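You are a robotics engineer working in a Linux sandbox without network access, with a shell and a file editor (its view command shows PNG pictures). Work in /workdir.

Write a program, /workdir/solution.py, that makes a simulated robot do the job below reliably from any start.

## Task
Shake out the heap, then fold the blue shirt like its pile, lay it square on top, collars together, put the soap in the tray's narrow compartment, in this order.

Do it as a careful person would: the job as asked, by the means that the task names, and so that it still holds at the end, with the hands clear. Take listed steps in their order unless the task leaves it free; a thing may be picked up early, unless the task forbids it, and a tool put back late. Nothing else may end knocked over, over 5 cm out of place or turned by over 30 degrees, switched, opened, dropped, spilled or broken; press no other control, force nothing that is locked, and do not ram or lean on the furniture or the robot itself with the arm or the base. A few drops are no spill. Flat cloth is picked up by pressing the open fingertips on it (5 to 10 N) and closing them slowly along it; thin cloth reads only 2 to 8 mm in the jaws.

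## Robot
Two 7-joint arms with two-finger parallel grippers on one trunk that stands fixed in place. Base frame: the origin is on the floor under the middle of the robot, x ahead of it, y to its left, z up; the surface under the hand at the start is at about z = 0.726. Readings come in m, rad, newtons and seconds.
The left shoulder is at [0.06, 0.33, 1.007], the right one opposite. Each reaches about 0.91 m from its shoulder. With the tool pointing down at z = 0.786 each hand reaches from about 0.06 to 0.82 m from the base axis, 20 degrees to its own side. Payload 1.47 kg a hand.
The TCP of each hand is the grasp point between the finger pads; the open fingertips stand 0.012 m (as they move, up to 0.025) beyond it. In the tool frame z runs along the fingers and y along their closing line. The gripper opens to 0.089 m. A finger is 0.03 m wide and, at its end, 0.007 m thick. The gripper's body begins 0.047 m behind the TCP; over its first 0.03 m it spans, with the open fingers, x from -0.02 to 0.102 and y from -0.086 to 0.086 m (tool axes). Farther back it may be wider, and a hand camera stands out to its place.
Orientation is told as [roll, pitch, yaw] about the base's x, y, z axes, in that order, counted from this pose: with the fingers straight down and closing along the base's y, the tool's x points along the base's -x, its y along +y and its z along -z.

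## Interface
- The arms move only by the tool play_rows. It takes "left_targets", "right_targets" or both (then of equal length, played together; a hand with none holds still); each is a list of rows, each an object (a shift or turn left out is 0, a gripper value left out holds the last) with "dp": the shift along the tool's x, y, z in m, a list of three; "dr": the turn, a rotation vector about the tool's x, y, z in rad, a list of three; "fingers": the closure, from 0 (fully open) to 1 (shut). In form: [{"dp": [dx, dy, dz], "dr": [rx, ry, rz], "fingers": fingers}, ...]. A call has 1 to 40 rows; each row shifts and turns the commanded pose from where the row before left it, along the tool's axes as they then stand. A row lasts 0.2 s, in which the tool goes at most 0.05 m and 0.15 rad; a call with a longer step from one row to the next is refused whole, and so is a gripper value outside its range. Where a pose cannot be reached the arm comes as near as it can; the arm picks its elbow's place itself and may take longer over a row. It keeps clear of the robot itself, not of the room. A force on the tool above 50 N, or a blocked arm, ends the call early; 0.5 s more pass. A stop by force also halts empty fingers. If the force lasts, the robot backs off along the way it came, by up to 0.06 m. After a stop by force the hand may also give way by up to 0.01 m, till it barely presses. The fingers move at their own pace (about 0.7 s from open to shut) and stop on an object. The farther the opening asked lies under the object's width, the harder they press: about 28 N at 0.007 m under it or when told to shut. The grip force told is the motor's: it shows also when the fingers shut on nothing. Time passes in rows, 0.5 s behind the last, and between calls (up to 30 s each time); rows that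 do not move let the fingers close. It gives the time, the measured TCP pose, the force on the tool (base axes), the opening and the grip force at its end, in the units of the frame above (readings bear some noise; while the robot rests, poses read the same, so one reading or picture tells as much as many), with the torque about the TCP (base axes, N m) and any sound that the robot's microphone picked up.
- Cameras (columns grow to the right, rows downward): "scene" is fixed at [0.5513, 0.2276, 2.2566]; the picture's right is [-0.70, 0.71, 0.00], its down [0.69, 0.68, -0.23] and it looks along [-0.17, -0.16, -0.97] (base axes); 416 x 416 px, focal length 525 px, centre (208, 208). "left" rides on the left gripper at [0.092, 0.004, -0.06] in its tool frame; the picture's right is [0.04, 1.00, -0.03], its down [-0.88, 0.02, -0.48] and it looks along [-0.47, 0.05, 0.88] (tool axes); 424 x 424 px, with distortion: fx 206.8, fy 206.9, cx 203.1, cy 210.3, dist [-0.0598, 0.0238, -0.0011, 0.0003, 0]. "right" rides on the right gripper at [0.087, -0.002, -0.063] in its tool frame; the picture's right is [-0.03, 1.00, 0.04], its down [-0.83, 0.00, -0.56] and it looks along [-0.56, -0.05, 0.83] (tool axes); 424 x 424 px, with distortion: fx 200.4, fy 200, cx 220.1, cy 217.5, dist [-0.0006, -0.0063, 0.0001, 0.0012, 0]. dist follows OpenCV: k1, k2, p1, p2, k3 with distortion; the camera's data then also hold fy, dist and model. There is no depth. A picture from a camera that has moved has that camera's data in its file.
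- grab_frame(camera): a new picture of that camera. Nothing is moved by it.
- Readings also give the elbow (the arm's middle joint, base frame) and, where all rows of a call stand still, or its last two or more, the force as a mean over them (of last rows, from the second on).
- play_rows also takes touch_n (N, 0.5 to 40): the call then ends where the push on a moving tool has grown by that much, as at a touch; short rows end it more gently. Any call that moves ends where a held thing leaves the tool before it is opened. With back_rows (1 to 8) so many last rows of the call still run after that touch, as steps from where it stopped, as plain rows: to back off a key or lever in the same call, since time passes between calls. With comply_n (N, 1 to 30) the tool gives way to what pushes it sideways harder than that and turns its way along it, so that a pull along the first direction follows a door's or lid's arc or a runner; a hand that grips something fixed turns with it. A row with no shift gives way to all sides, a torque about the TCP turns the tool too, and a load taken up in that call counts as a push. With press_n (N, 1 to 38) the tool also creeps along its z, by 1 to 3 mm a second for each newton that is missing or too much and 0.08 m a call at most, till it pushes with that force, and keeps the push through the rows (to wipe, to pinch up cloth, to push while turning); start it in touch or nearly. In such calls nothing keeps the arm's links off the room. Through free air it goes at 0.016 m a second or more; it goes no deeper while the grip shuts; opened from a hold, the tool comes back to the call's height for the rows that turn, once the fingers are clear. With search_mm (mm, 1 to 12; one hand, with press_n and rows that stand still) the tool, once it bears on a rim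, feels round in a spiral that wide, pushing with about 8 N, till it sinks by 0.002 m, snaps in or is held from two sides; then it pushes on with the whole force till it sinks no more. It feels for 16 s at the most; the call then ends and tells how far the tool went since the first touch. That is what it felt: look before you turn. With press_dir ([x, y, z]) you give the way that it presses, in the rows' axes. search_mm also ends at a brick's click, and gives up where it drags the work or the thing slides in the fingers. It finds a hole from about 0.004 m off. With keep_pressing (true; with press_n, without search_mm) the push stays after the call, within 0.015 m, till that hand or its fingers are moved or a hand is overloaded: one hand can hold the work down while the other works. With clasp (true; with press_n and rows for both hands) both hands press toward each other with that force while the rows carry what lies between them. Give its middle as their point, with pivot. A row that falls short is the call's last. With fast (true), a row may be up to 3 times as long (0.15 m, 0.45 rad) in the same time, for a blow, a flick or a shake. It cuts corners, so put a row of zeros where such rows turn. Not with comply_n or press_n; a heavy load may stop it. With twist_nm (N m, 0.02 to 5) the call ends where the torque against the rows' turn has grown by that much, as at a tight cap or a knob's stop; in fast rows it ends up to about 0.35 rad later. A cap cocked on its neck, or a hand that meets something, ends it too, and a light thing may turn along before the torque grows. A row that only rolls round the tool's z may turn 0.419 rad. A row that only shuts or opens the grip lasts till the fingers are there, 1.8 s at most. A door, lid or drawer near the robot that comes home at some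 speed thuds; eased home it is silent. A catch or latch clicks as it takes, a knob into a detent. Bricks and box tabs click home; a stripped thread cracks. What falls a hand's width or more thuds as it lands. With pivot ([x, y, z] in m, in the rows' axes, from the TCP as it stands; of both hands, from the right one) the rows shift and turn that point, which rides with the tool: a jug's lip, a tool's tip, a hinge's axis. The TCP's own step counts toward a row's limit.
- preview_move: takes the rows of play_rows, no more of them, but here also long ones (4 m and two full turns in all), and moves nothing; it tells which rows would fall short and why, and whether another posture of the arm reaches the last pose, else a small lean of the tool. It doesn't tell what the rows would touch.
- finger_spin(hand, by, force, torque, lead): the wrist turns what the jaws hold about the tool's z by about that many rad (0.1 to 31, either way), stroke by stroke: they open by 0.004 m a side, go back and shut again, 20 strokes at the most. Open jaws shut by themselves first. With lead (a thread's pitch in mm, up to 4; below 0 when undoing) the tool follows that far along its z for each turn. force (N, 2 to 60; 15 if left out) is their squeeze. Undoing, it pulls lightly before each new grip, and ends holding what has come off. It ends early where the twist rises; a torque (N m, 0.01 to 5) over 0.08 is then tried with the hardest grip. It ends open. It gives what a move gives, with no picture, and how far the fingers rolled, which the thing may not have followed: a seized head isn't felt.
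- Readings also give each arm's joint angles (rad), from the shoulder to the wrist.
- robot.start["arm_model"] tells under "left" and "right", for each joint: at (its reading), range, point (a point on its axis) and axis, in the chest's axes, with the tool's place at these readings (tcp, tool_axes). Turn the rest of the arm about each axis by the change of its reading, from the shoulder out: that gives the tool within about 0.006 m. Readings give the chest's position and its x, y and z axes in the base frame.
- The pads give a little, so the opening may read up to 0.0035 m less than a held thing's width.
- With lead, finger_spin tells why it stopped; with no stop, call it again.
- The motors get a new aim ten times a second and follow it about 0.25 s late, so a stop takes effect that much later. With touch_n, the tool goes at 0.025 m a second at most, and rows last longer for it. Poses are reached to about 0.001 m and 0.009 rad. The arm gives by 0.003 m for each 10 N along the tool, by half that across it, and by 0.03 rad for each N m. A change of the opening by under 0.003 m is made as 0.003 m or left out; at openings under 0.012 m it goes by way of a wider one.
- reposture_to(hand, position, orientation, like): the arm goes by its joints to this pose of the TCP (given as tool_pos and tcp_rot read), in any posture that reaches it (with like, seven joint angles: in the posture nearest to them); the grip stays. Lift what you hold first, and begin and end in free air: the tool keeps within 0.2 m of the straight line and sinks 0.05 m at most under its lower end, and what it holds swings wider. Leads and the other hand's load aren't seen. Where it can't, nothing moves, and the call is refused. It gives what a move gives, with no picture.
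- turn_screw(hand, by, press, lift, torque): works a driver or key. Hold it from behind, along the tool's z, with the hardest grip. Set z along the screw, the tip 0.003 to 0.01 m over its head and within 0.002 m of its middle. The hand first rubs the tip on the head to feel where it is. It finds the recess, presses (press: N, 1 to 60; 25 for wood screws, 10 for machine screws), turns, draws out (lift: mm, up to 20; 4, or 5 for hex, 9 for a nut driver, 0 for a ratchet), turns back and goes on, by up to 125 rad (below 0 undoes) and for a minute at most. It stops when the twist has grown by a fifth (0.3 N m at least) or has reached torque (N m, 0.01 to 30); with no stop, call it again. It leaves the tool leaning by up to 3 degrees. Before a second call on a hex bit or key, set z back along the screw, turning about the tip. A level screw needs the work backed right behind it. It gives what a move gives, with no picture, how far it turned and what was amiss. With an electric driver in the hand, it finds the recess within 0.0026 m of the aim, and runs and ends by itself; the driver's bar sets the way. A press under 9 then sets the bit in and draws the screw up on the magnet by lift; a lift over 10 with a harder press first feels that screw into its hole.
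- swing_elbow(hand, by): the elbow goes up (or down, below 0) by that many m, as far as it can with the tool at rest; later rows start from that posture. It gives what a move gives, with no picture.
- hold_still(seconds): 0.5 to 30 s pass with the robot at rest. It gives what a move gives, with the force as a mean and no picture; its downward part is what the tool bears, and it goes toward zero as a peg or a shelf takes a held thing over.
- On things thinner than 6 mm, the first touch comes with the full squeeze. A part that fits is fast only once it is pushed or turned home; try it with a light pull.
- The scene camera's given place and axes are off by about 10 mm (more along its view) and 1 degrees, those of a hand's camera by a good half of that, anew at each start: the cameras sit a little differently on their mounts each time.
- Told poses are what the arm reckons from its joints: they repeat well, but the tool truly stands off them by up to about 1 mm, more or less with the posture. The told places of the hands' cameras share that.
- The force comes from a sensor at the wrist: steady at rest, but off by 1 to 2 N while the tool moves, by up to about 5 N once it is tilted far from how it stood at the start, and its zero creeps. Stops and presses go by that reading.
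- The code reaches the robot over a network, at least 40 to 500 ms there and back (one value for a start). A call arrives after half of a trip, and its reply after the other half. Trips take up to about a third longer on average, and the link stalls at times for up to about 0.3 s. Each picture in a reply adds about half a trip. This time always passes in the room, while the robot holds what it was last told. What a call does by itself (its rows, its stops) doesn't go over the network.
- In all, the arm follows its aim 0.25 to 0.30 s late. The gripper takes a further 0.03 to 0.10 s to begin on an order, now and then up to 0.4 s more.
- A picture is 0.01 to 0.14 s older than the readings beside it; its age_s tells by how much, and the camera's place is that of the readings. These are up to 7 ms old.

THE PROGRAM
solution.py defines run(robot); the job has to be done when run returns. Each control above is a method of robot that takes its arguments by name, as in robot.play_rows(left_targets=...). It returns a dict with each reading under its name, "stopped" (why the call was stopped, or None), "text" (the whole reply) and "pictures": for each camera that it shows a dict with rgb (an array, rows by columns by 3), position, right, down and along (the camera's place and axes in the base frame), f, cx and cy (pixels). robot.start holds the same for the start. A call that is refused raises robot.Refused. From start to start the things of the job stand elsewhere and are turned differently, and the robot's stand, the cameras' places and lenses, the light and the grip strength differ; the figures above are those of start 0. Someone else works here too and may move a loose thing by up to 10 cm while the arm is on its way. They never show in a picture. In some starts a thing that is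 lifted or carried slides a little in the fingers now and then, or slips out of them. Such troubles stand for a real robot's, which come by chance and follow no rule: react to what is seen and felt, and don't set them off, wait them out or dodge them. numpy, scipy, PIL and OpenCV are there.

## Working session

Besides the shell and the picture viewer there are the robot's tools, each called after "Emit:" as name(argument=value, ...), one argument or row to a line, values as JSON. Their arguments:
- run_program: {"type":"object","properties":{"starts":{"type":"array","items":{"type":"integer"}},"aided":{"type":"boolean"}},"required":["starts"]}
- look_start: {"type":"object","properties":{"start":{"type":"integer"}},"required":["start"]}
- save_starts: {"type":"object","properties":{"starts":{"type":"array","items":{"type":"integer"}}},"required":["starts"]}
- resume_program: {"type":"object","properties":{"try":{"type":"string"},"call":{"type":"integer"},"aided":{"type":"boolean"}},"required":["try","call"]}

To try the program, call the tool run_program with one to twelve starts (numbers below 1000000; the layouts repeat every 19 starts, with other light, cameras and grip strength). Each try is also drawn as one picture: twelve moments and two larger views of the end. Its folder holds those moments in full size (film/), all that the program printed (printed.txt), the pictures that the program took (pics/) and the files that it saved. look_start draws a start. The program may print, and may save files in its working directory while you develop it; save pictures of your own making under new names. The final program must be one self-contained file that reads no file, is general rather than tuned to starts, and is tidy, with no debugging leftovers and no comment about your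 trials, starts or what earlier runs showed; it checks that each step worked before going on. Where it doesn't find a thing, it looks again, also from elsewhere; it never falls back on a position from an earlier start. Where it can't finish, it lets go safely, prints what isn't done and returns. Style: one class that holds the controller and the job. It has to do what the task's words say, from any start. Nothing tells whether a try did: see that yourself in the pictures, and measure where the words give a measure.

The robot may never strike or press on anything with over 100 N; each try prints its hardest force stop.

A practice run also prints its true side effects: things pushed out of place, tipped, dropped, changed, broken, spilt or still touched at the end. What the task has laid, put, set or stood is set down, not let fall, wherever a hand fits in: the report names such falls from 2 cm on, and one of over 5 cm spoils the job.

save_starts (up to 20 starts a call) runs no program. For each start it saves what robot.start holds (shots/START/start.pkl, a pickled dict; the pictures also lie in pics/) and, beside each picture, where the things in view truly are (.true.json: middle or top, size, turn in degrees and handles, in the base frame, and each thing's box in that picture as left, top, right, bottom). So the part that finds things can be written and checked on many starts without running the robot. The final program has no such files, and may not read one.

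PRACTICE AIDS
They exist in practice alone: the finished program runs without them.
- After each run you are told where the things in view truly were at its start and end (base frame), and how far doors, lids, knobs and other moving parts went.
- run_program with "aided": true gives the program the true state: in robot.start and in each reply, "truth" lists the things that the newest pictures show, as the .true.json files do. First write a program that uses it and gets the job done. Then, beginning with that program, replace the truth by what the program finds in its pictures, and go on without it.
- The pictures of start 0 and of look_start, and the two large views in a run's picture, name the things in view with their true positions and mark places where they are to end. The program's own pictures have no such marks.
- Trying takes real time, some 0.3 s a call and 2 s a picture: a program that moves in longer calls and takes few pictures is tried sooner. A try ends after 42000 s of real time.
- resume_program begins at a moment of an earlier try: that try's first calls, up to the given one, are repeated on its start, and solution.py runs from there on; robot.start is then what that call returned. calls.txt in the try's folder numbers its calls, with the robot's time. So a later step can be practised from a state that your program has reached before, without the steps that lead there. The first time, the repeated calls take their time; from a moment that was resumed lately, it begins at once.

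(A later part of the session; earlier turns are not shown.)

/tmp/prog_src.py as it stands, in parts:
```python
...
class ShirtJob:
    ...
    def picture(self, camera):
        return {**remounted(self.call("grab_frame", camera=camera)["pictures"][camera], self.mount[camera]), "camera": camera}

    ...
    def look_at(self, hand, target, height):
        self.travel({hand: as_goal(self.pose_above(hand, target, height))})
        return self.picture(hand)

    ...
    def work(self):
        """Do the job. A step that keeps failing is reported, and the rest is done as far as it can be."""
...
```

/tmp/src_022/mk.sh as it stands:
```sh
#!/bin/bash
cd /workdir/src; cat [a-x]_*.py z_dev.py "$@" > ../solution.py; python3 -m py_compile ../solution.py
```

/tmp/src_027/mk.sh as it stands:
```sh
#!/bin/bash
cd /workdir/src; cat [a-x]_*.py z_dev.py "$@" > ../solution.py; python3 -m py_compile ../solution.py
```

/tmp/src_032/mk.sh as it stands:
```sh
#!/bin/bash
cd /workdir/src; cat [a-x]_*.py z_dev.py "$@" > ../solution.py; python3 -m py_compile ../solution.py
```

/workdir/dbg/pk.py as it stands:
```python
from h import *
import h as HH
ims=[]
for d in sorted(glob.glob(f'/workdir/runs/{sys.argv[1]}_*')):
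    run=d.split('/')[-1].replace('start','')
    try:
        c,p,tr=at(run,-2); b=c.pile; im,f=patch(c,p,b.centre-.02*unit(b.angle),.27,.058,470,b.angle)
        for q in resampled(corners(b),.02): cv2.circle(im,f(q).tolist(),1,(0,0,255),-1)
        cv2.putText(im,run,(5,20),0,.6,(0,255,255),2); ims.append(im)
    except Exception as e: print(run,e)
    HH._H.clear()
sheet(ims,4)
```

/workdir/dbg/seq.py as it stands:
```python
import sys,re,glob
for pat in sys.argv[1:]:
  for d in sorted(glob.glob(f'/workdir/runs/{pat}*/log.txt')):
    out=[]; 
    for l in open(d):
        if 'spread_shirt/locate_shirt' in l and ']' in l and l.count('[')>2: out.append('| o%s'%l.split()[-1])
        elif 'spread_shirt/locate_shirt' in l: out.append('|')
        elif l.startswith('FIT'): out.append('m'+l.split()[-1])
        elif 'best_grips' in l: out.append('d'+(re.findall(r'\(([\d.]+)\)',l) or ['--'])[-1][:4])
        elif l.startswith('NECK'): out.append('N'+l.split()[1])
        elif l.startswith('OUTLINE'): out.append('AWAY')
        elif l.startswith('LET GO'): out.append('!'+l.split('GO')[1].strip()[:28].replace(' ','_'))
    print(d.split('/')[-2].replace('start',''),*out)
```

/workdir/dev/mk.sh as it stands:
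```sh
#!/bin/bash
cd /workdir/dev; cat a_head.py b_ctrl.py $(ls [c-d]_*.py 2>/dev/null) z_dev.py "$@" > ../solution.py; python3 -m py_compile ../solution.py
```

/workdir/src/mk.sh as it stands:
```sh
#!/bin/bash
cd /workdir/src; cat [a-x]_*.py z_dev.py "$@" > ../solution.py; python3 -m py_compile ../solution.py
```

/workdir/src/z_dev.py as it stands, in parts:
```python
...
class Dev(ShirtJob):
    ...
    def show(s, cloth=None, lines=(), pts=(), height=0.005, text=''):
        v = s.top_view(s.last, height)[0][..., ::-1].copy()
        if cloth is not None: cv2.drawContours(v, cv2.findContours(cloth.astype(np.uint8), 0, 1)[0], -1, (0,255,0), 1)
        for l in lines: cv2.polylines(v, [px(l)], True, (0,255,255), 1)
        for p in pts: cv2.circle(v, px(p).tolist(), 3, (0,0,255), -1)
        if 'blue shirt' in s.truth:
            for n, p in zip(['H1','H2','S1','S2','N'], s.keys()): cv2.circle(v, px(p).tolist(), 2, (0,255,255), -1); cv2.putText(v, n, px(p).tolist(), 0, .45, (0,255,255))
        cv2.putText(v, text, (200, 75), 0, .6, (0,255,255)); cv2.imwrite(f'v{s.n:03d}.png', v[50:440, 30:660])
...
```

```bash
cd /workdir; cat src/g_shirt.py
```

```text
    # ---------------------------------------------------------------- handling cloth

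    def pinch(self, grips, yaw=None, gap=0.045, floor=0.0):
        """Press the open fingertips on the cloth at each hand's place, shut them and lift a little."""
        at = lambda height: {h: self.level_grip(h, [*place, floor + height], self.outward(h, place) if yaw is None else yaw, gap=gap)
                             for h, place in grips.items()}
        self.travel(at(0.14))
        self.go({h: dict(gap=gap) for h in grips}, at(0.02), {**at(0.0), "speed": 0.1}, speed=0.35)
        for _ in range(8):
            push = {h: self.force(h)[2] for h in grips}
            if all(3 < force < 14 for force in push.values()):
                break
            self.move({h: self.shifted(h, [0, 0, -0.004 if force < 1.2 else 0.00045 * (force - 8)]) for h, force in push.items()})
        shut = lambda lift, gap, rows: {**{h: self.shifted(h, [0, 0, lift], gap=gap) for h in grips}, "rows": rows}
        self.carry(shut(-0.001, gap / 2, 1), shut(0.0, 0, 4), shut(0.03, 0, 1), hands=grips)

    def carry(self, *legs, hands=HANDS, **options):
        self.go(*legs, **options)
        if not all(self.holds(h) for h in hands):
            raise Trouble("the shirt is not in the jaws")

    def bar(self, middle, height, span, angle=np.pi / 2, yaw=0.0, lean=0.0, sag=0.0, **more):
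        """A leg that has the hands this far apart, the left one towards the heading angle from their middle.
        sag lowers the left hand, or the right one if it is below zero."""
        half = np.sqrt(span ** 2 - sag ** 2) / 2 * unit(angle)
        return {**{h: dict(at=[*(middle + SIDE[h] * half), height - max(SIDE[h] * sag, 0)], yaw=yaw, lean=[lean, 0]) for h in HANDS}, **more}

    def tension(self):
        line = self.place("left") - self.place("right")
        return (self.force("right") - self.force("left")) @ line / norm(line) / 2

    def release(self, *hands):
        hands = hands or HANDS
        self.move({**{h: dict(gap=0.045) for h in hands}, "rows": 2}, {**{h: self.shifted(h, [0, 0, 0.14]) for h in hands}, "speed": 0.3},
                  {h: dict(gap=JAWS) for h in hands})
        self.rest(*hands)

    def let_go(self):
        """Set down whatever the hands hold on a free part of the bench, and bring them to rest."""
        laden = [h for h in HANDS if self.place(h)[2] > 0.08 and (self.holds(h) or self.holds_soap(h))]
        u, v = (0.16, 0.4) if laden == ["left"] and self.holds_soap("left") else (0.25, 0.14)
        with suppress(Trouble):
            if laden:
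                over = lambda height: {h: dict(at=[u, v + SIDE[h] * 0.13 * (len(laden) - 1), height], yaw=0.0) for h in laden}
                aside = {h: dict(at=[0.2, 0.1 + SIDE[h] * 0.36, 0.5], yaw=0.0) for h in HANDS}
                self.move({**aside, **over(max(self.place(h)[2] for h in laden))}, over(0.05), speed=0.3)
                self.move(over(0.006), touch_n=4)
        with suppress(Trouble):
            self.move({h: dict(gap=min(self.state[h + "_gripper_width"] + 0.03, JAWS)) for h in HANDS})
            self.move({h: self.shifted(h, [0, 0, max(0.2 - self.place(h)[2], 0)]) for h in HANDS}, {h: dict(gap=JAWS) for h in HANDS}, speed=0.3)
            self.rest()

    def shake(self, hands):
        strokes = [[0.04, 0, -0.11], [0, 0, 0], [-0.04, 0, -0.11], [0, 0, 0]]
        self.carry(*[{h: self.shifted(h, stroke) for h in hands} for stroke in strokes], hands=hands, speed=0.7)

    def hoist(self, hand, place, floor):
        """Lift the shirt clear of the bench in one hand and shake it, with the other hand watching. Gives the hand's place."""
        other, side = OTHER[hand], SIDE[hand]
        top = np.array([0.24, 0.11 - 0.11 * side, 0.82])
        self.travel({other: as_goal(self.view_pose(other, np.array([0.16, top[1] - 0.24 * side, 0.5]), top[:2] + [0.05, 0], 0.5 * side))})
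        self.pinch({hand: place}, floor=floor)
        self.carry({hand: self.shifted(hand, [0, 0, 0.2])}, {hand: dict(at=top, yaw=self.outward(hand, top))}, hands=[hand])
        self.shake([hand])
        return top

    def trail(self, hand, place, floor):
        """Hoist the shirt, trail its lowest end on the bench, lower if it hangs short, and pinch that end with the other hand."""
        other, side = OTHER[hand], SIDE[hand]
        top = self.hoist(hand, place, floor)
        for lower in (0.0, 0.22):
            path = top + [[0, 0, -lower], [0, 0.46 * side, -0.46 - lower]]
            self.carry(*[{hand: dict(at=at, yaw=self.outward(hand, at))} for at in path], hands=[hand], speed=0.35)
            cloth = self.find_cloth(self.picture(other)) & (side * (self.cells[..., 1] - top[1]) < 0.28)
            if grown(cloth, -12).any():
                points = self.cells[cloth]
                return self.pinch({other: self.hold_near(cloth, points[norm(points - path[1, :2]).argmax()])}, floor=0.003)
        raise Trouble("the shirt's end is not found")

    def lane_middle(self, span):
        """Where the middle between the hands goes so that the shirt lands between tray and wall."""
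        return min(corners(self.tray)[:, 1].max() + span / 2 + 0.11, WALL_SIDE - span / 2)

    def hang(self, span, step, height, sag=0.0):
        """Lift the shirt in both hands, draw them apart till it is taut, and shake it. Gives their distance."""
        held = lambda span: self.bar([0.25, self.lane_middle(span)], height, span, sag=sag)
        self.carry({h: self.shifted(h, 0.03 * (self.place(OTHER[h]) - self.place(h)) + [0, 0, 0.17]) for h in HANDS}, held(span))
        slack = min(self.tension(), 1.0)
        while self.tension() < slack + 0.9 and span < 0.78:
            span += step
            self.carry(held(span))
        if self.tension() > slack + 2.5:
            span -= min((self.tension() - slack - 1.2) / 130, step)
            self.carry(held(span))
        self.shake(HANDS)
        return span

    def lay(self, *legs):
        for h in HANDS:
            self.straighten(h)
        self.carry(*legs)
        self.release()

    def common_reach(self, v, span, height):
        return min(self.farthest(h, v + SIDE[h] * span / 2, height) for h in HANDS)

    def lay_towards(self, span, drop, sag=0.0):
        """Lay the hanging shirt out from the back of the bench to its near edge, the lower hand leading. That turns it over."""
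        v = self.lane_middle(span)
        lead = np.array([-abs(sag) / 2, min(sag / 2, WALL_SIDE - v - span / 2)])
        far = min(0.03 + drop, self.common_reach(v, span, drop + 0.03))
        path = [(far, drop + 0.03, 1, 0.3), (far, drop - 0.03, 1, 0.15), (0.23, 0.2, 0.5, 0.35), (0.03, 0.022, 0, 0.25)]
        self.lay(*[self.bar([u, v] + share * lead, height, span, np.pi / 2 + share * sag / span, sag=share * sag, speed=speed)
                   for u, height, share, speed in path])

    def lay_away(self, span):
        """Lay the shirt, which hangs by one side, out from the near edge to the back, with its sleeves tucked under."""
        v = self.lane_middle(span)
        far = min(0.49, self.common_reach(v, span, 0.02))
        path = [(0.14, 0.62, 0.25), (0.14, 0.57, 0.15), (0.01, 0.46, 0.25), (0.01, 0.42, 0.2), (far - 0.05, 0.06, 0.3), (far, 0.02, 0.15)]
        self.lay(*[self.bar([u, v], height, span, speed=speed) for u, height, speed in path])

    def untangle(self, cloth, pose=None):
        """Hang the shirt by a corner, take its lowest end too, and lay it out. If its pose is known, that corner is
        the near shoulder: the hem then hangs free, and comes to lie underneath, out of the next pinch."""
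        shoulder = None if pose is None else min(pose[:2] + turned(SHOULDER * [[1, 1], [1, -1]], pose[2]), key=lambda place: place[0])
        self.trail(*self.loose_end(cloth, shoulder))
        self.lay_towards(self.hang(0.48, 0.06, 0.65), 0.52)
        self.turnovers = 0

    def spread_shirt(self):
        """Shake the shirt out and lay it down, again and again, till it lies flat across the bench, front up. Gives its pose."""
        other_face = 1.0
        while self.shakes_left:
            self.shakes_left -= 1
            cloth, grips = self.locate_shirt(), None
            if cloth.sum() * self.CELL ** 2 > 0.14:
                pose, crease, misfit = self.match_cut(cloth)
                if misfit < 0.55:
                    grips, span, doubt, sag = self.best_grips(cloth, pose, crease)
            if not grips:
                self.untangle(cloth)
                continue
            across = abs(np.cos(pose[2])) < 0.4 and min(place[0] for place in grips.values()) > crease + 0.25
            ready = flat = across and misfit < 0.45 and doubt < 0.15
            if flat:
                face = self.front_shows(pose)
                ready, other_face = face > np.clip(other_face + 0.1, 0.24, 0.34), face
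            if not ready and self.turnovers >= (4 if flat else 1 if across else 3):
                self.untangle(cloth, pose)
                continue
            self.pinch(grips, floor=0.001)
            span = self.hang(span - 0.02, 0.03, 0.67, sag)
            if not ready:
                self.lay_towards(span, 0.58, sag)
                self.turnovers += 1
                continue
            self.lay_away(span)
            cloth, side = self.locate_shirt(), np.sign(np.sin(pose[2]))
            pose, off = self.fit_outline(cloth, BODY, [0.27, self.lane_middle(span) - 0.3 * side, side * np.pi / 2])
            if np.percentile(np.maximum(-off, off / 2), 90) < np.interp(self.shakes_left, [12, 24], [0.017, 0.012]):
                return pose
            self.untangle(cloth, pose)
        raise Trouble("the shirt does not come to lie flat")

    # ---------------------------------------------------------------- folding

    def fold_across(self, pose):
        """Lift the shirt by its side seams so that it doubles over to the pile's length, give it a quarter turn, and lay
        it down with the chest on top. Gives the way that the collar then points along u, 1 or -1."""
        seams = sorted(pose[:2] + turned(np.array([[SHIRT_LENGTH - 0.008 - self.pile.size[0], side] for side in (0.218, -0.218)]), pose[2]), key=lambda place: -place[0])
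        middle, span, way = np.mean(seams, 0), 0.435, -np.sign(np.sin(pose[2]))
        v = np.clip(self.to_bench([0.06, 0, 0])[1] + 0.17, 0.2, WALL_SIDE - 0.02 - span / 2)
        near = np.clip(self.to_bench(self.shoulder["left"])[0] + 0.28, 0.045, 0.13)
        start, end = (near, near + 0.36) if way < 0 else (near + 0.36, near)
        self.pinch(dict(zip(HANDS, seams)), yaw=0.0)
        taken = {h: self.pose(h) for h in HANDS}

        def swing(middle, height, angle, speed):
            leg = self.bar(middle, height, span, angle, speed=speed)
            for h in HANDS:
                leg[h].update(yaw=taken[h][3] + angle, lean=turned(taken[h][4:], angle))
            return leg

        self.carry(swing(middle, 0.2, 0.1, 0.35), swing(middle, 0.36, 0.6, 0.35), swing([0.23, 0.2], 0.4, 1.1, 0.35), swing([0.23, v], 0.4, np.pi / 2, 0.35))
        path = [(start, 0.4, 0.25), (start, 0.33, 0.15), (end + 0.05 * way, 0.05, 0.3), (end, 0.015, 0.15)]
        self.lay(*[swing([u, v], height, np.pi / 2, speed) for u, height, speed in path])
        self.side_fold_line(way, 0.014)
        return way

    def side_fold_line(self, way, tolerance=0.03):
        """Where to pinch the doubled shirt, at the hem that lies under the chest and at the cross fold; and how far it reaches to the right."""
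        cloth = self.locate_shirt()
        middle = self.extent(cloth, 1, 0.22).mean()
        across = middle + np.linspace(-0.15, 0.15, 7)
        folds, tops = np.transpose([self.extent(cloth, 0, v)[::int(way)] for v in across])
        fold, angle = np.array([folds.mean(), middle]), heading(way * np.array([1, -np.polyfit(across, folds, 1)[0]]))
        length, neck = turned(self.find_collar(cloth, [tops[3] + 0.02 * way, middle, angle], 0.06)[:2] - fold, -angle)
        waist = self.extent(cloth, 1, fold[0] + 0.05 * way)
        if max(abs(length - 0.02 - self.pile.size[0]), abs(np.ptp(waist) - 0.48) / 3, abs(way * (waist.mean() - middle) - neck) / 3) > tolerance:
            raise Trouble("the doubled shirt does not lie square")
        aside = neck + 0.006 - way * (self.pile.size[1] / 2 - 0.008)
        line = fold + turned(np.array([[0.02 + 0.004 * way, aside], [min(SHIRT_LENGTH - length, length - 0.02) - 0.035, aside]]), angle)
        return line[::int(way)], self.cells[cloth][:, 1].min()

    def fold_onto_pile(self, way):
        """Lift the doubled shirt along its right fold line, so that this side folds back, give it a quarter turn,
        and lay it on the pile so that its other side folds under."""
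        _, right = self.side_fold_line(way)
        self.put_tray(np.array([0.175, min(right - 0.035, 0.04) - self.tray.size[0] / 2]), -way * np.pi / 2)
        line, _ = self.side_fold_line(way)
        self.pinch(dict(zip(HANDS, line)), yaw=0.0, gap=0.06, floor=0.003)
        middle, span, pile = line.mean(0), norm(line[0] - line[1]) + 0.008, self.pile
        angle = wrap(pile.angle, np.pi / 2, np.pi)
        aim = pile.centre + (0.021 + 0.004 * way + span / 2 - pile.size[0] / 2) * unit(pile.angle)
        swing = lambda middle, height, angle, lean, speed: self.bar(middle, height, span, angle, angle - np.pi, lean, speed=speed)
        over = lambda beyond, height, lean, speed: swing(aim + beyond * unit(angle - np.pi / 2), PILE_TOP + height, angle, lean, speed)
        self.carry(swing(middle, 0.15, np.pi, 0, 0.25), swing(middle, 0.35, 2.6, 0, 0.35), swing((middle + aim) / 2, 0.54, 2.0, 0.4, 0.35), over(-0.1, 0.53, 0.5, 0.35))
        self.carry(over(-0.1, 0.46, 0.5, 0.15), over(0.23, 0.228, 0.5, 0.3), over(0.08, 0.215, 0.3, 0.3), over(-0.04, 0.11, 0.3, 0.3), over(-0.107, 0.03, 0.3, 0.15))
        self.release()

    def pat_packet(self):
        """Press the folded shirt flat along both its sides."""
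        side = np.array([[-0.145, 0.105], [-0.05, 0.105], [0.06, 0.105]])
        spots = self.pile.centre + turned(np.vstack([side, side[::-1] * [1, -1]]), self.pile.angle)
        over = lambda spot, height: {"right": self.level_grip("right", [*spot, PILE_TOP + height], 0.0, gap=0.04)}
        self.travel(over(spots[0], 0.12))
        for spot in spots:
            self.go(over(spot, 0.1), {**over(spot, 0.042), "speed": 0.2})
            self.move(over(spot, 0.002), touch_n=6)
            self.go(over(spot, 0.1), speed=0.2)
        self.move({"right": dict(gap=JAWS)})

    def check_packet(self):
        """See that the folded shirt keeps within the pile's edges, with its collar in the middle over the pile's."""
        pile, height = self.pile, PILE_TOP + 0.015
        blue, _ = self.tints(self.look_at("right", pile.centre, 0.55), height)
        packet = largest_blob((blue > 0.25) & self.inside(pile, 0.12), 5)
        with_collar = Box(pile.centre + 0.005 * unit(pile.angle), pile.angle, pile.size + [0.01, 0])
        if (packet & ~self.inside(with_collar, 0.02)).sum() > 10:
            raise Trouble("the folded shirt sticks out over its pile")
        collar = np.r_[pile.centre + pile.size[0] / 2 * unit(pile.angle), pile.angle]
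        if self.neckline(self.look_at("right", collar[:2] - 0.08 * unit(pile.angle), 0.3 + height), collar, height, 0.03) < 0.25:
            raise Trouble("the collar does not show in the middle")
        self.rest("right")

    def take_back(self):
        """Lift the shirt from wherever it lies, set it down on the free part of the bench, and put the tray back."""
        hand, place, floor = self.loose_end(self.locate_shirt())
        self.hoist(hand, place, floor)
        self.carry(*[{hand: dict(at=[0.25, 0.23, height])} for height in (0.7, 0.05)], hands=[hand], speed=0.35)
        self.release(hand)
        self.rest()
        self.tray_back()
```

```bash
cd /workdir; cat src/f_rigid.py
```

```text
    # ---------------------------------------------------------------- the survey

    def survey(self):
        """Look round with both hands, calibrate the cameras, and find the bench, the tray and the basket."""
        self.forget()
        shots = [(camera, self.robot.start["pictures"][camera]) for camera in CAMERAS]
        for target in ([0.32, -0.3], [0.25, -0.45], [0.25, -0.15], [0.45, -0.35]):
            self.reposture("right", self.pose_above("right", target + 0.02 * self.chance.normal(size=2), 0.66))
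            self.tray = self.find_tray(self.picture("right"), 0.0)
            if self.tray:
                break
        else:
            raise Trouble("the tray is not found")
        self.shift_frame(self.tray.centre - [0.045 + self.tray.size[0] / 2, -0.4] @ flat_axes(self.tray.angle), self.tray.angle)
        self.tray = Box(np.array([0.29, -0.4]), 0.0, self.tray.size)
        views = {"left": [self.rest_pose("left"), self.view_pose("left", [0.27, 0.1, 0.48], [0.3, 0.05], -0.9),
                          self.view_pose("left", [0.28, 0.33, 0.5], [0.36, 0.36], 0.3), self.pose_above("left", np.array([0.36, 0.44]), 0.62)],
                 "right": [self.view_pose("right", [0.28, -0.45, 0.46], [0.3, -0.48], -0.9), self.view_pose("right", [0.24, -0.18, 0.5], [0.33, -0.1], 0.6),
                           self.pose_above("right", np.array([0.4, -0.3]), 0.55), self.rest_pose("right")]}
        for step in range(4):
            for h in HANDS[::-1]:
                self.reposture(h, views[h][step])
            shots += [(h, self.picture(h)) for h in HANDS]
        shots.append(("scene", self.picture("scene")))
        self.calibrate(shots)
        left, right = ([remounted(picture, self.mount[h]) for camera, picture in shots[3:] if camera == h] for h in HANDS)
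        self.locate_tray()
        self.find_bench(left + right, self.tray)
        self.locate_tray()
        self.tray_home = self.tray
        self.basket, self.basket_rim = self.find_basket(left, np.array([0.39, 0.45]), np.arange(0.07, 0.105, 0.008))
        if not self.basket:
            raise Trouble("the basket is not found")
        self.basket_home = self.basket
        self.rest()

    def locate_tray(self):
        """Look for the tray and its pile where the tray should be, then round about."""
        for offset in ([0, 0], [0.06, 0.08], [0.06, -0.08], [-0.06, 0]):
            picture = self.look_at("right", self.tray.centre + offset, 0.66)
            tray = self.find_tray(picture, self.tray.angle)
            pile = tray and self.find_pile(picture, tray)
            if pile:
                self.tray, self.pile = tray, pile
                return
        raise Trouble("the tray with the pile is not found")

    # ---------------------------------------------------------------- basket, tray and soap

    def move_basket(self, corner, angle):
        """Slide the basket by its right wall till its near right corner is at this place."""
        def grip(corner, angle, lift=0.0, **more):
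            at = [*(corner + 0.075 * unit(angle)), self.basket_rim - 0.028 + lift]
            return {"left": dict(at=at, yaw=angle, lean=0.6 * unit(angle), **more)}

        start = corners(self.basket)[2], self.basket.angle
        self.travel(grip(*start, 0.1))
        self.go(grip(*start, 0.035, gap=0.05), speed=0.2)
        self.go(grip(*start), touch_n=8)
        self.move({"left": dict(gap=0)})
        if not self.holds("left"):
            raise Trouble("the basket's wall is not in the jaws")
        self.move(grip(corner, angle, 0.002), speed=0.15)
        pose = self.pose("left")
        self.basket = Box(pose[:2] + (self.basket.size / 2 - [0.075, 0]) @ flat_axes(pose[3]), pose[3], self.basket.size)
        self.move({"left": dict(gap=0.04)})
        self.go({"left": self.shifted("left", [-0.03, 0, 0.1])}, {"left": dict(gap=JAWS)})

    def put_basket(self, corner, angle):
        for _ in range(4):
            pictures = [self.look_at("left", self.basket.centre - [0, side], 0.55) for side in (0.14, 0.03)]
            self.basket = self.find_basket(pictures, self.basket.centre, [self.basket_rim])[0] or self.basket
            if norm(corners(self.basket)[2] - corner) < 0.02 and abs(self.basket.angle - angle) < 0.1:
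                return
            try:
                self.move_basket(corner, angle)
            except Trouble:
                self.let_go()
        raise Trouble("the basket does not go to its place")

    def basket_aside(self, far):
        """Put the basket along the bench's left edge: out of the shirt's way, or where the hand can reach into it."""
        v = HALF_BENCH - 0.02 - self.basket_home.size[1]
        self.put_basket(np.array([min(self.farthest("left", v, 0.055, 0.005) - 0.075, 0.55) if far else 0.28, v]), 0.0)

    def turn_tray(self, centre, angle):
        """Straddle the rim at the narrow compartment with the open jaws, and turn the tray as with a wrench. The hold, the
        hand's lean and the tray's path are chosen to keep the wrist away from the shoulder and the camera off the pile."""
        tray, way, share = self.tray, np.sign(angle - self.tray.angle), np.linspace(0, 1, 21)
        angles, leans = tray.angle + share * (angle - tray.angle), np.linspace(-0.12, 0.12, 13)[:, None]

        def plan(flip, aside, bulge):
            middles = tray.centre + np.outer(share, centre - tray.centre) + np.outer(np.sin(np.pi * share), [bulge * np.ptp(angles), 0])
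            rims, yaws = middles + turned(np.array([0.003 - tray.size[0] / 2, aside]), angles), angles - 0.33 * way + flip
            room = norm(self.from_shoulder("right", rims - WRIST_TO_TIP[1] * leans[..., None] * unit(yaws)))
            cramp = 200 * (0.33 - room).clip(0) ** 2 + 5 * (leans - (0 if flip else 0.1)) ** 2
            twist = np.abs(yaws - 0.3 * way * (share == 0) - self.outward("right", rims)).max()
            return cramp.min(0).max() + 4 * max(twist - 2.4, 0) ** 2 + abs(aside) + bulge, middles, rims, yaws, leans[cramp.argmin(0), 0]

        _, middles, rims, yaws, leans = min(starmap(plan, product((0, np.pi, -np.pi), (0, 0.035, -0.035, 0.07, -0.07), (0.04, 0.07, 0.1))), key=lambda p: p[0])

        def straddle(step, height, slack=0.0):
            yaw = yaws[step] - way * slack
            return {"right": dict(at=[*rims[step], height], yaw=yaw, lean=leans[step] * unit(yaw), gap=JAWS)}

        self.travel(straddle(0, 0.15, 0.3))
        self.go(straddle(0, 0.02, 0.3), speed=0.2)
        self.move(straddle(0, -0.012, 0.3), touch_n=4, speed=0.015)
        height = self.place("right")[2] + 0.002
        if height > 0.006:
            raise Trouble("a finger stands on the tray's rim")
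        self.move(*[straddle(step, height) for step in range(len(share))], speed=0.15)
        done = norm(rims - self.place("right")[:2]).argmin()
        self.tray = Box(middles[done], angles[done], tray.size)
        self.move({"right": dict(yaw=self.pose("right")[3] - way * 0.25)}, speed=0.15)
        self.go({"right": self.shifted("right", [0, 0, 0.15])})

    def put_tray(self, centre, angle):
        for _ in range(4):
            self.locate_tray()
            if abs(self.tray.angle - angle) < 0.12 and norm(self.tray.centre - centre) < 0.03:
                return
            try:
                if abs(self.tray.angle - angle) < 0.3:
                    self.turn_tray((centre + self.tray.centre) / 2, angle - np.copysign(0.5, angle))
                self.turn_tray(centre, angle)
            except Trouble:
                self.let_go()
        raise Trouble("the tray does not go to its place")

    def locate_soap(self, hand):
        """Find the soap from close above; if it is not where it was, search the bench from higher up."""
        for target, height in [(self.soap_place, 0.3), (self.soap_place, 0.55), ([0.2, 0.35 * SIDE[hand]], 0.6), ([0.25, 0.05], 0.6)]:
            soap = self.find_soap(self.look_at(hand, np.array(target), height))
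            if soap and (height > 0.3 or norm(soap.centre - target) > 0.05):
                soap = self.find_soap(self.look_at(hand, soap.centre, 0.3))
            if soap:
                self.soap_place = soap.centre
                return soap
        raise Trouble("the soap is not found")

    def carry_soap(self, hand, route, height, yaw=0.0, tilt=0.0, floor=0.0):
        """Take the soap across its width, leaning away from a wall of the basket beside it. Carry it along a route at this height,
        set it down on the floor at the end, and see that it lies there. On the route the fingers lean to their left by tilt."""
        def over(place, height, yaw=yaw, tilt=tilt, **more):
            goal = self.level_grip(hand, [*place, height], yaw, **more)
            return {hand: {**goal, "lean": goal["lean"] + tilt * unit(yaw + np.pi / 2)}}

        def check_grip():
            if not self.holds_soap(hand):
                raise Trouble("the soap is not in the jaws")

        soap, target = self.locate_soap(hand), np.array(route[-1])
        angle, wall = wrap(soap.angle, -0.7, np.pi), min(resampled(corners(self.basket), 0.01) - soap.centre, key=norm)
        slant = 0.3 * np.sin(heading(wall) - angle) if norm(wall) < 0.065 else tilt
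        grip = lambda height: over(soap.centre, height + 0.03 * abs(slant), angle, slant, gap=0.072)
        lift = lambda by: {hand: self.shifted(hand, [0, 0, by]), "speed": 0.12}
        self.travel(grip(0.15))
        self.go(grip(0.035), touch_n=8)
        if not self.move(grip(0.005), touch_n=4):
            self.move(lift(0.005))
        self.move({hand: dict(gap=0)})
        check_grip()
        taken = self.place(hand)[2]
        arrived = self.move(lift(height - taken), *[over(place, height) for place in route], over(target, 0.032), speed=0.2)
        check_grip()
        if arrived:
            self.move(over(target, -0.002), touch_n=3)
        if self.place(hand)[2] > taken + floor + 0.012 + 0.03 * abs(slant - tilt):
            self.move(lift(0.1))
            raise Trouble("the soap does not come down")
        self.soap_place = target
        self.move({hand: dict(gap=self.state[hand + "_gripper_width"] + 0.012)})
        self.move(lift(0.14), {hand: dict(gap=JAWS)})
        if (np.abs(flat_axes(yaw) @ (self.locate_soap(hand).centre - target)) > [0.035, 0.013]).any():
            raise Trouble("the soap does not lie where it was set")

    def feel_bench(self, place):
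        """Take the bench's height from a touch on a bare place."""
        touch = lambda height: {"left": self.level_grip("left", [*place, height], 0.0, gap=0.012)}
        self.travel(touch(0.12))
        self.go(touch(0.012), speed=0.2)
        if not self.move(touch(-0.012), touch_n=4, speed=0.01):
            self.origin[2] += np.clip(self.place("left")[2] - touch(0)["left"]["at"][2], -0.008, 0.008)
        self.move(touch(0.15), {"left": dict(gap=JAWS)})

    def clear_bench(self):
        """Make room for the shirt: the soap waits in the basket, and the basket at the back."""
        self.soap_place = np.array([0.12, 0.42])
        self.basket_aside(far=False)
        self.persist(lambda: self.carry_soap("left", [self.basket.centre - [0.04, 0]], self.basket_rim + 0.028, floor=0.012), 10)
        self.basket_aside(far=True)
        self.feel_bench([0.2, 0.42])
        self.rest()

    def tray_back(self):
        self.put_tray(self.tray_home.centre, self.tray_home.angle)

    def basket_back(self):
        self.put_basket(corners(self.basket_home)[2], self.basket_home.angle)
        self.rest()

    def soap_to_tray(self):
        """Bring the soap along the narrow compartment with the right hand, leaning away from the pile."""
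        self.travel({"left": as_goal(self.pose_above("left", self.basket.centre, 0.55))})
        self.locate_tray()
        route = self.tray.centre + np.array([[0.044 - self.tray.size[0] / 2, side] for side in (0.24, -0.03)]) @ flat_axes(self.tray.angle)
        self.carry_soap("right", route, 0.048, self.tray.angle - np.pi / 2, 0.15)

    def store_soap(self):
        """Pass the soap from the basket to the right hand by way of the bench, and put it in the tray."""
        self.basket_aside(far=False)
        self.soap_place = self.basket.centre - [0.04, 0]
        self.persist(lambda: self.carry_soap("left", [self.to_bench([0.48, 0, 0])[:2]], self.basket_rim + 0.028), 10)
        self.persist(self.soap_to_tray, 10)
        self.rest("right")
```

```bash
cd /workdir; cat > /tmp/e.py <<'E'
def experiment(c):
    c.limit = 45; c.redo = 4; c.work(); c.look_at('right', c.tray.centre, .5); c.show(height=.058); c.picture('left'); c.show()
E
src/mk.sh /tmp/e.py; rm -rf /tmp/src_035; cp -r src /tmp/src_035; df -h /workdir | tail -1
```

```text
/dev/vda        252G  6.4G   75G   8% /
```

Emit:
run_program(
  starts=[219,220,221,222,223,224,225,226,227,228,229,230],
)

```text
start 219: the simulator could not run this start; take another

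start 220: the program ran to its end; ended at 487 s after 269 calls; force stops 0; side effects: none; picture: runs/035_start220/film.png
truly, at the start (base frame, m): blue shirt middle [0.473, -0.025, 0.783], its own corners (two of the hem, then the upper outer ends) [[0.566, -0.022, 0.742], [0.461, -0.042, 0.741], [0.56, 0.096, 0.751], [0.538, -0.087, 0.74]], the middle of its top edge [0.366, 0.012, 0.743], 12% lying open; soap middle [0.353, 0.402, 0.752], turned 99.0 degrees; tray's narrow compartment top [0.282, -0.492, 0.743], turned -88.0 degrees; folded blue shirt middle [0.52, -0.487, 0.772], turned -87.0 degrees; washing basket middle [0.58, 0.396, 0.78], turned -8.0 degrees; orange van tray middle [0.483, -0.485, 0.748], turned -88.0 degrees; folded blue shirt middle [0.536, -0.476, 0.752], turned -89.0 degrees
truly, at the end (base frame, m): blue shirt middle [0.505, -0.48, 0.793], its own corners (two of the hem, then the upper outer ends) [[0.638, -0.446, 0.784], [0.631, -0.506, 0.786], [0.555, -0.415, 0.783], [0.565, -0.513, 0.795]], the middle of its top edge [0.686, -0.455, 0.784], 29% lying open; soap middle [0.278, -0.523, 0.755], turned 95.0 degrees; tray's narrow compartment top [0.278, -0.491, 0.743], turned -85.0 degrees; folded blue shirt middle [0.516, -0.475, 0.772], turned -84.0 degrees; orange van tray middle [0.479, -0.474, 0.748], turned -85.0 degrees; folded blue shirt middle [0.531, -0.46, 0.752], turned -87.0 degrees

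start 221: the simulator could not run this start; take another

start 222: the simulator could not run this start; take another

start 223: the simulator could not run this start; take another

start 224: the simulator could not run this start; take another

start 225: the simulator could not run this start; take another

start 226: the simulator could not run this start; take another

start 227: the simulator could not run this start; take another

start 228: the program ran to its end; ended at 489 s after 262 calls; force stops 0; side effects: none; picture: runs/035_start228/film.png
truly, at the start (base frame, m): blue shirt middle [0.577, -0.004, 0.77], its own corners (two of the hem, then the upper outer ends) [[0.67, 0.004, 0.729], [0.567, -0.022, 0.728], [0.657, 0.121, 0.738], [0.646, -0.063, 0.727]], the middle of its top edge [0.468, 0.027, 0.73], 12% lying open; soap middle [0.46, 0.447, 0.739], turned -130.0 degrees; tray's narrow compartment top [0.403, -0.457, 0.73], turned -88.0 degrees; washing basket middle [0.681, 0.368, 0.772], turned 1.0 degrees
truly, at the end (base frame, m): blue shirt middle [0.625, -0.448, 0.782], its own corners (two of the hem, then the upper outer ends) [[0.765, -0.401, 0.771], [0.746, -0.46, 0.771], [0.679, -0.4, 0.77], [0.682, -0.49, 0.781]], the middle of its top edge [0.801, -0.438, 0.771], 28% lying open; soap middle [0.402, -0.491, 0.743], turned 93.0 degrees; tray's narrow compartment top [0.401, -0.458, 0.73], turned -87.0 degrees; folded blue shirt middle [0.638, -0.448, 0.759], turned -85.0 degrees; orange van tray middle [0.601, -0.446, 0.735], turned -87.0 degrees; folded blue shirt middle [0.653, -0.438, 0.739], turned -88.0 degrees

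start 229: the simulator could not run this start; take another

start 230: the program ran to its end; ended at 538 s after 268 calls; force stops 0; side effects: none; picture: runs/035_start230/film.png
truly, at the start (base frame, m): blue shirt middle [0.536, -0.031, 0.771], its own corners (two of the hem, then the upper outer ends) [[0.629, -0.021, 0.731], [0.526, -0.05, 0.729], [0.613, 0.095, 0.739], [0.605, -0.089, 0.728]], the middle of its top edge [0.426, -0.002, 0.732], 12% lying open; soap middle [0.358, 0.327, 0.74], turned -27.0 degrees; tray's narrow compartment top [0.394, -0.504, 0.732], turned -88.0 degrees; folded blue shirt middle [0.646, -0.5, 0.761], turned -87.0 degrees; orange van tray middle [0.606, -0.498, 0.737], turned -88.0 degrees; folded blue shirt middle [0.663, -0.494, 0.741], turned -90.0 degrees
truly, at the end (base frame, m): blue shirt middle [0.634, -0.494, 0.782], its own corners (two of the hem, then the upper outer ends) [[0.773, -0.447, 0.772], [0.767, -0.516, 0.772], [0.697, -0.426, 0.772], [0.667, -0.537, 0.781]], the middle of its top edge [0.813, -0.482, 0.772], 28% lying open; soap middle [0.39, -0.542, 0.744], turned -86.0 degrees; tray's narrow compartment top [0.393, -0.507, 0.732], turned -86.0 degrees; folded blue shirt middle [0.644, -0.495, 0.761], turned -85.0 degrees; orange van tray middle [0.604, -0.493, 0.737], turned -86.0 degrees; folded blue shirt middle [0.659, -0.486, 0.741], turned -88.0 degrees
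```

```bash
cd /workdir; ls -d runs/035*; ls runs/035_start219 2>/dev/null; free -g; nproc; ps aux --sort=-%cpu | head -5; python3 dbg/seq.py 035; for r in 220 228 230; do cat runs/035_start$r/printed.txt; grep -c . runs/035_start$r/log.txt; grep 'LET GO\|REFUSED\|Trace' runs/035_start$r/log.txt; done; cd dbg; python3 pk.py 035
```

```text
runs/035_start219
runs/035_start220
runs/035_start221
runs/035_start222
runs/035_start223
runs/035_start224
runs/035_start225
runs/035_start226
runs/035_start227
runs/035_start228
runs/035_start229
runs/035_start230
log.txt
pics
printed.txt
solution.py
v072.png
v094.png
v107.png
v125.png
v137.png
v138.png
v148.png
v180.png
               total        used        free      shared  buff/cache   available
Mem:               3           0           3           0           0           3
Swap:              0           0           0
2
USER       PID %CPU %MEM    VSZ   RSS TTY      STAT START   TIME COMMAND
root     13763  0.5  0.0      0     0 ?        I    17:07   0:10 [kdamond.0]
root         1  0.3  0.3  68580 15544 ?        S<Ll Jan04   5:55 /process_api --firecracker-init --addr 0.0.0.0:2024 --max-ws-buffer-size 32768 --block-local-connections --log-vsock-port 5002 --control-vsock-port 5001 --listen-vsock-port 2024 --tcp-readiness-only --auth-required
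root     12508  0.0  0.0      0     0 ?        I    13:56   0:01 [kworker/0:1-virtio_vsock]
035_219 | | m0.38 d0.0 | m0.27 d0.0 N0.54 | AWAY N0.79
035_220 | | m0.21 d0.08 | m0.37 d0.08 N0.65 | AWAY N0.48 !the_soap_is_not_in_the_jaws
035_221 | | m0.23 d0.06 | m0.28 d0.0 N0.13 | m0.25 d0.0 N0.54 | AWAY !the_folded_shirt_sticks_out_
035_222 | | m0.27 d0.06 | m0.31 d0.0 N0.25 | m0.23 d0.0 N0.66 | AWAY
035_223 | | m0.23 d0.06 | m0.27 d0.0 N0.16 | m0.27 d0.0 N0.62 | AWAY
035_224 | | m0.21 d0.06 | m0.28 d0.0 N0.22 | m0.24 d0.0 N0.68 | AWAY
035_225 !the_soap_is_not_in_the_jaws | | m0.25 d0.06 | m0.30 d0.0 N0.12 | m0.26 d0.0 N0.70 | AWAY N0.59
035_226 | | m0.24 d0.07 | m0.38 d0.06 N0.18 | m0.43 d0.09 N0.23 | m0.36 d0.08 N0.67 | AWAY | m0.29 d0.01 | m0.29 d0.05 N0.13
035_227 !the_soap_is_not_in_the_jaws !the_soap_is_not_in_the_jaws !the_soap_is_not_in_the_jaws !the_soap_is_not_in_the_jaws | | | m0.31 d0.0 | | m0.34 d0.0 |
035_228 | | m0.24 d0.06 | m0.34 d0.02 N0.64 | AWAY N0.57 !the_soap_is_not_in_the_jaws
035_229 | !the_shirt_is_not_in_the_jaws | | m0.45 d0.02 | m0.41 d0.0 | m0.36 d0.06 | m0.34 d0.0 N0.20 | m0.27 d0.0 N0.66 | AWAY
035_230 | | m0.23 d0.07 | m0.32 d0.02 N0.60 | AWAY N0.54 !the_soap_is_not_in_the_jaws
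316
LET GO the soap is not in the jaws
306
LET GO the soap is not in the jaws
312
LET GO the soap is not in the jaws
035_219 [Errno 2] No such file or directory: '/workdir/runs/035_start219/hist.pkl'
035_221 [Errno 2] No such file or directory: '/workdir/runs/035_start221/hist.pkl'
035_222 [Errno 2] No such file or directory: '/workdir/runs/035_start222/hist.pkl'
035_223 [Errno 2] No such file or directory: '/workdir/runs/035_start223/hist.pkl'
035_224 [Errno 2] No such file or directory: '/workdir/runs/035_start224/hist.pkl'
035_225 [Errno 2] No such file or directory: '/workdir/runs/035_start225/hist.pkl'
035_226 [Errno 2] No such file or directory: '/workdir/runs/035_start226/hist.pkl'
035_227 [Errno 2] No such file or directory: '/workdir/runs/035_start227/hist.pkl'
035_229 [Errno 2] No such file or directory: '/workdir/runs/035_start229/hist.pkl'
```

View /workdir/dbg/t.png

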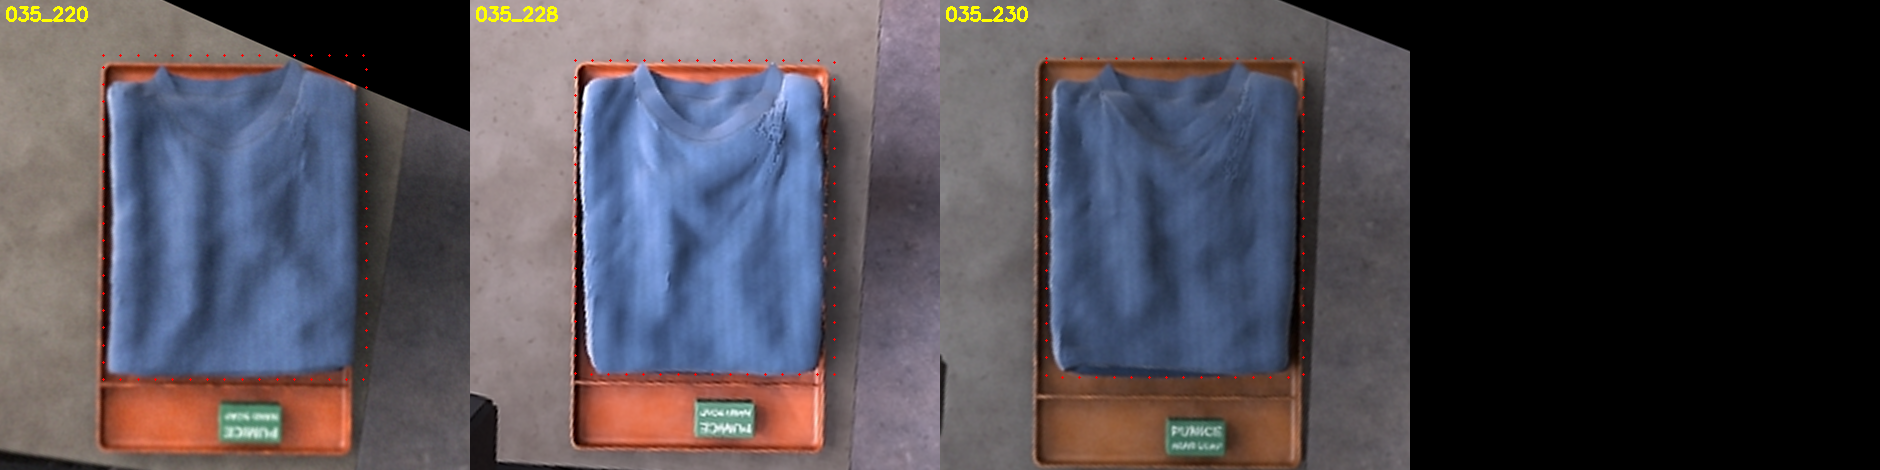

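```bash
cd /workdir; for r in runs/035_start*; do echo "$r $(stat -c %y $r/log.txt | cut -c12-19) $(ls -t --time-style=full-iso -l $r/pics | sed -n 2p | awk '{print $7,$9}') :: $(tail -1 $r/log.txt | cut -c1-150)"; done; cat runs/035_start219/printed.txt
```

```text
runs/035_start219 17:35:31 00:00:00.000000000 000_left.json ::    find_soap Box(centre=([0.171, 0.226]), angle=(0.0006018366025524191), size=([0.07 , 0.044]))
runs/035_start220 17:26:33 00:00:00.000000000 000_left.json :: [269] pic left run/experiment
runs/035_start221 17:35:27 00:00:00.000000000 000_left.json :: [210] hoist/pinch 14s t=424.4  r:[ 0.181 -0.405  0.052] w=45.6 F=[-1.2 -0.1  6.7]
runs/035_start222 17:35:25 00:00:00.000000000 000_left.json :: [189] stack_shirt/pat_packet 1s t=407.2  r:[ 0.073 -0.374  0.085] w=40.0 F=[ 0.   0.3 -0.3]
runs/035_start223 17:34:54 00:00:00.000000000 000_left.json :: [182] stack_shirt/pat_packet 4s t=405.5  r:[ 0.274 -0.27   0.086] w=39.4 F=[-0.4 -0.2  0.6]
runs/035_start224 17:35:16 00:00:00.000000000 000_left.json :: [193] stack_shirt/pat_packet 3s t=435.8  r:[ 0.065 -0.211  0.086] w=39.7 F=[-0.6 -0.  -0.4]
runs/035_start225 17:35:31 00:00:00.000000000 000_left.json :: [238] store_soap/carry_soap 2s t=496.3  l:[0.244 0.207 0.142] w=88.8 F=[ 0.  -0.1  0. ]
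runs/035_start226 17:35:28 00:00:00.000000000 000_left.json :: [206] spread_shirt/hang 11s t=454.6  l:[0.249 0.455 0.671] w=4.4 F=[ 0.7 -3.2 -0.7] r:[ 0.249 -0.119  0.67 ] w=5.1 F=[-0.3  0.4  0. ]
runs/035_start227 17:35:01 00:00:00.000000000 000_left.json :: [223] trail/pinch 62s t=423.5  r:[0.212 0.067 0.033] w=2.9 F=[0.3 0.5 0. ]
runs/035_start228 17:30:12 00:00:00.000000000 000_left.json :: [262] pic left run/experiment
runs/035_start229 17:34:33 00:00:00.000000000 000_left.json :: [195] straighten/reposture 26s t=423.7  l:[0.231 0.501 0.4  ] w=3.1 F=[ 0.3 -0.3 -1.4]
runs/035_start230 17:30:40 00:00:00.000000000 000_left.json :: [268] pic left run/experiment
```

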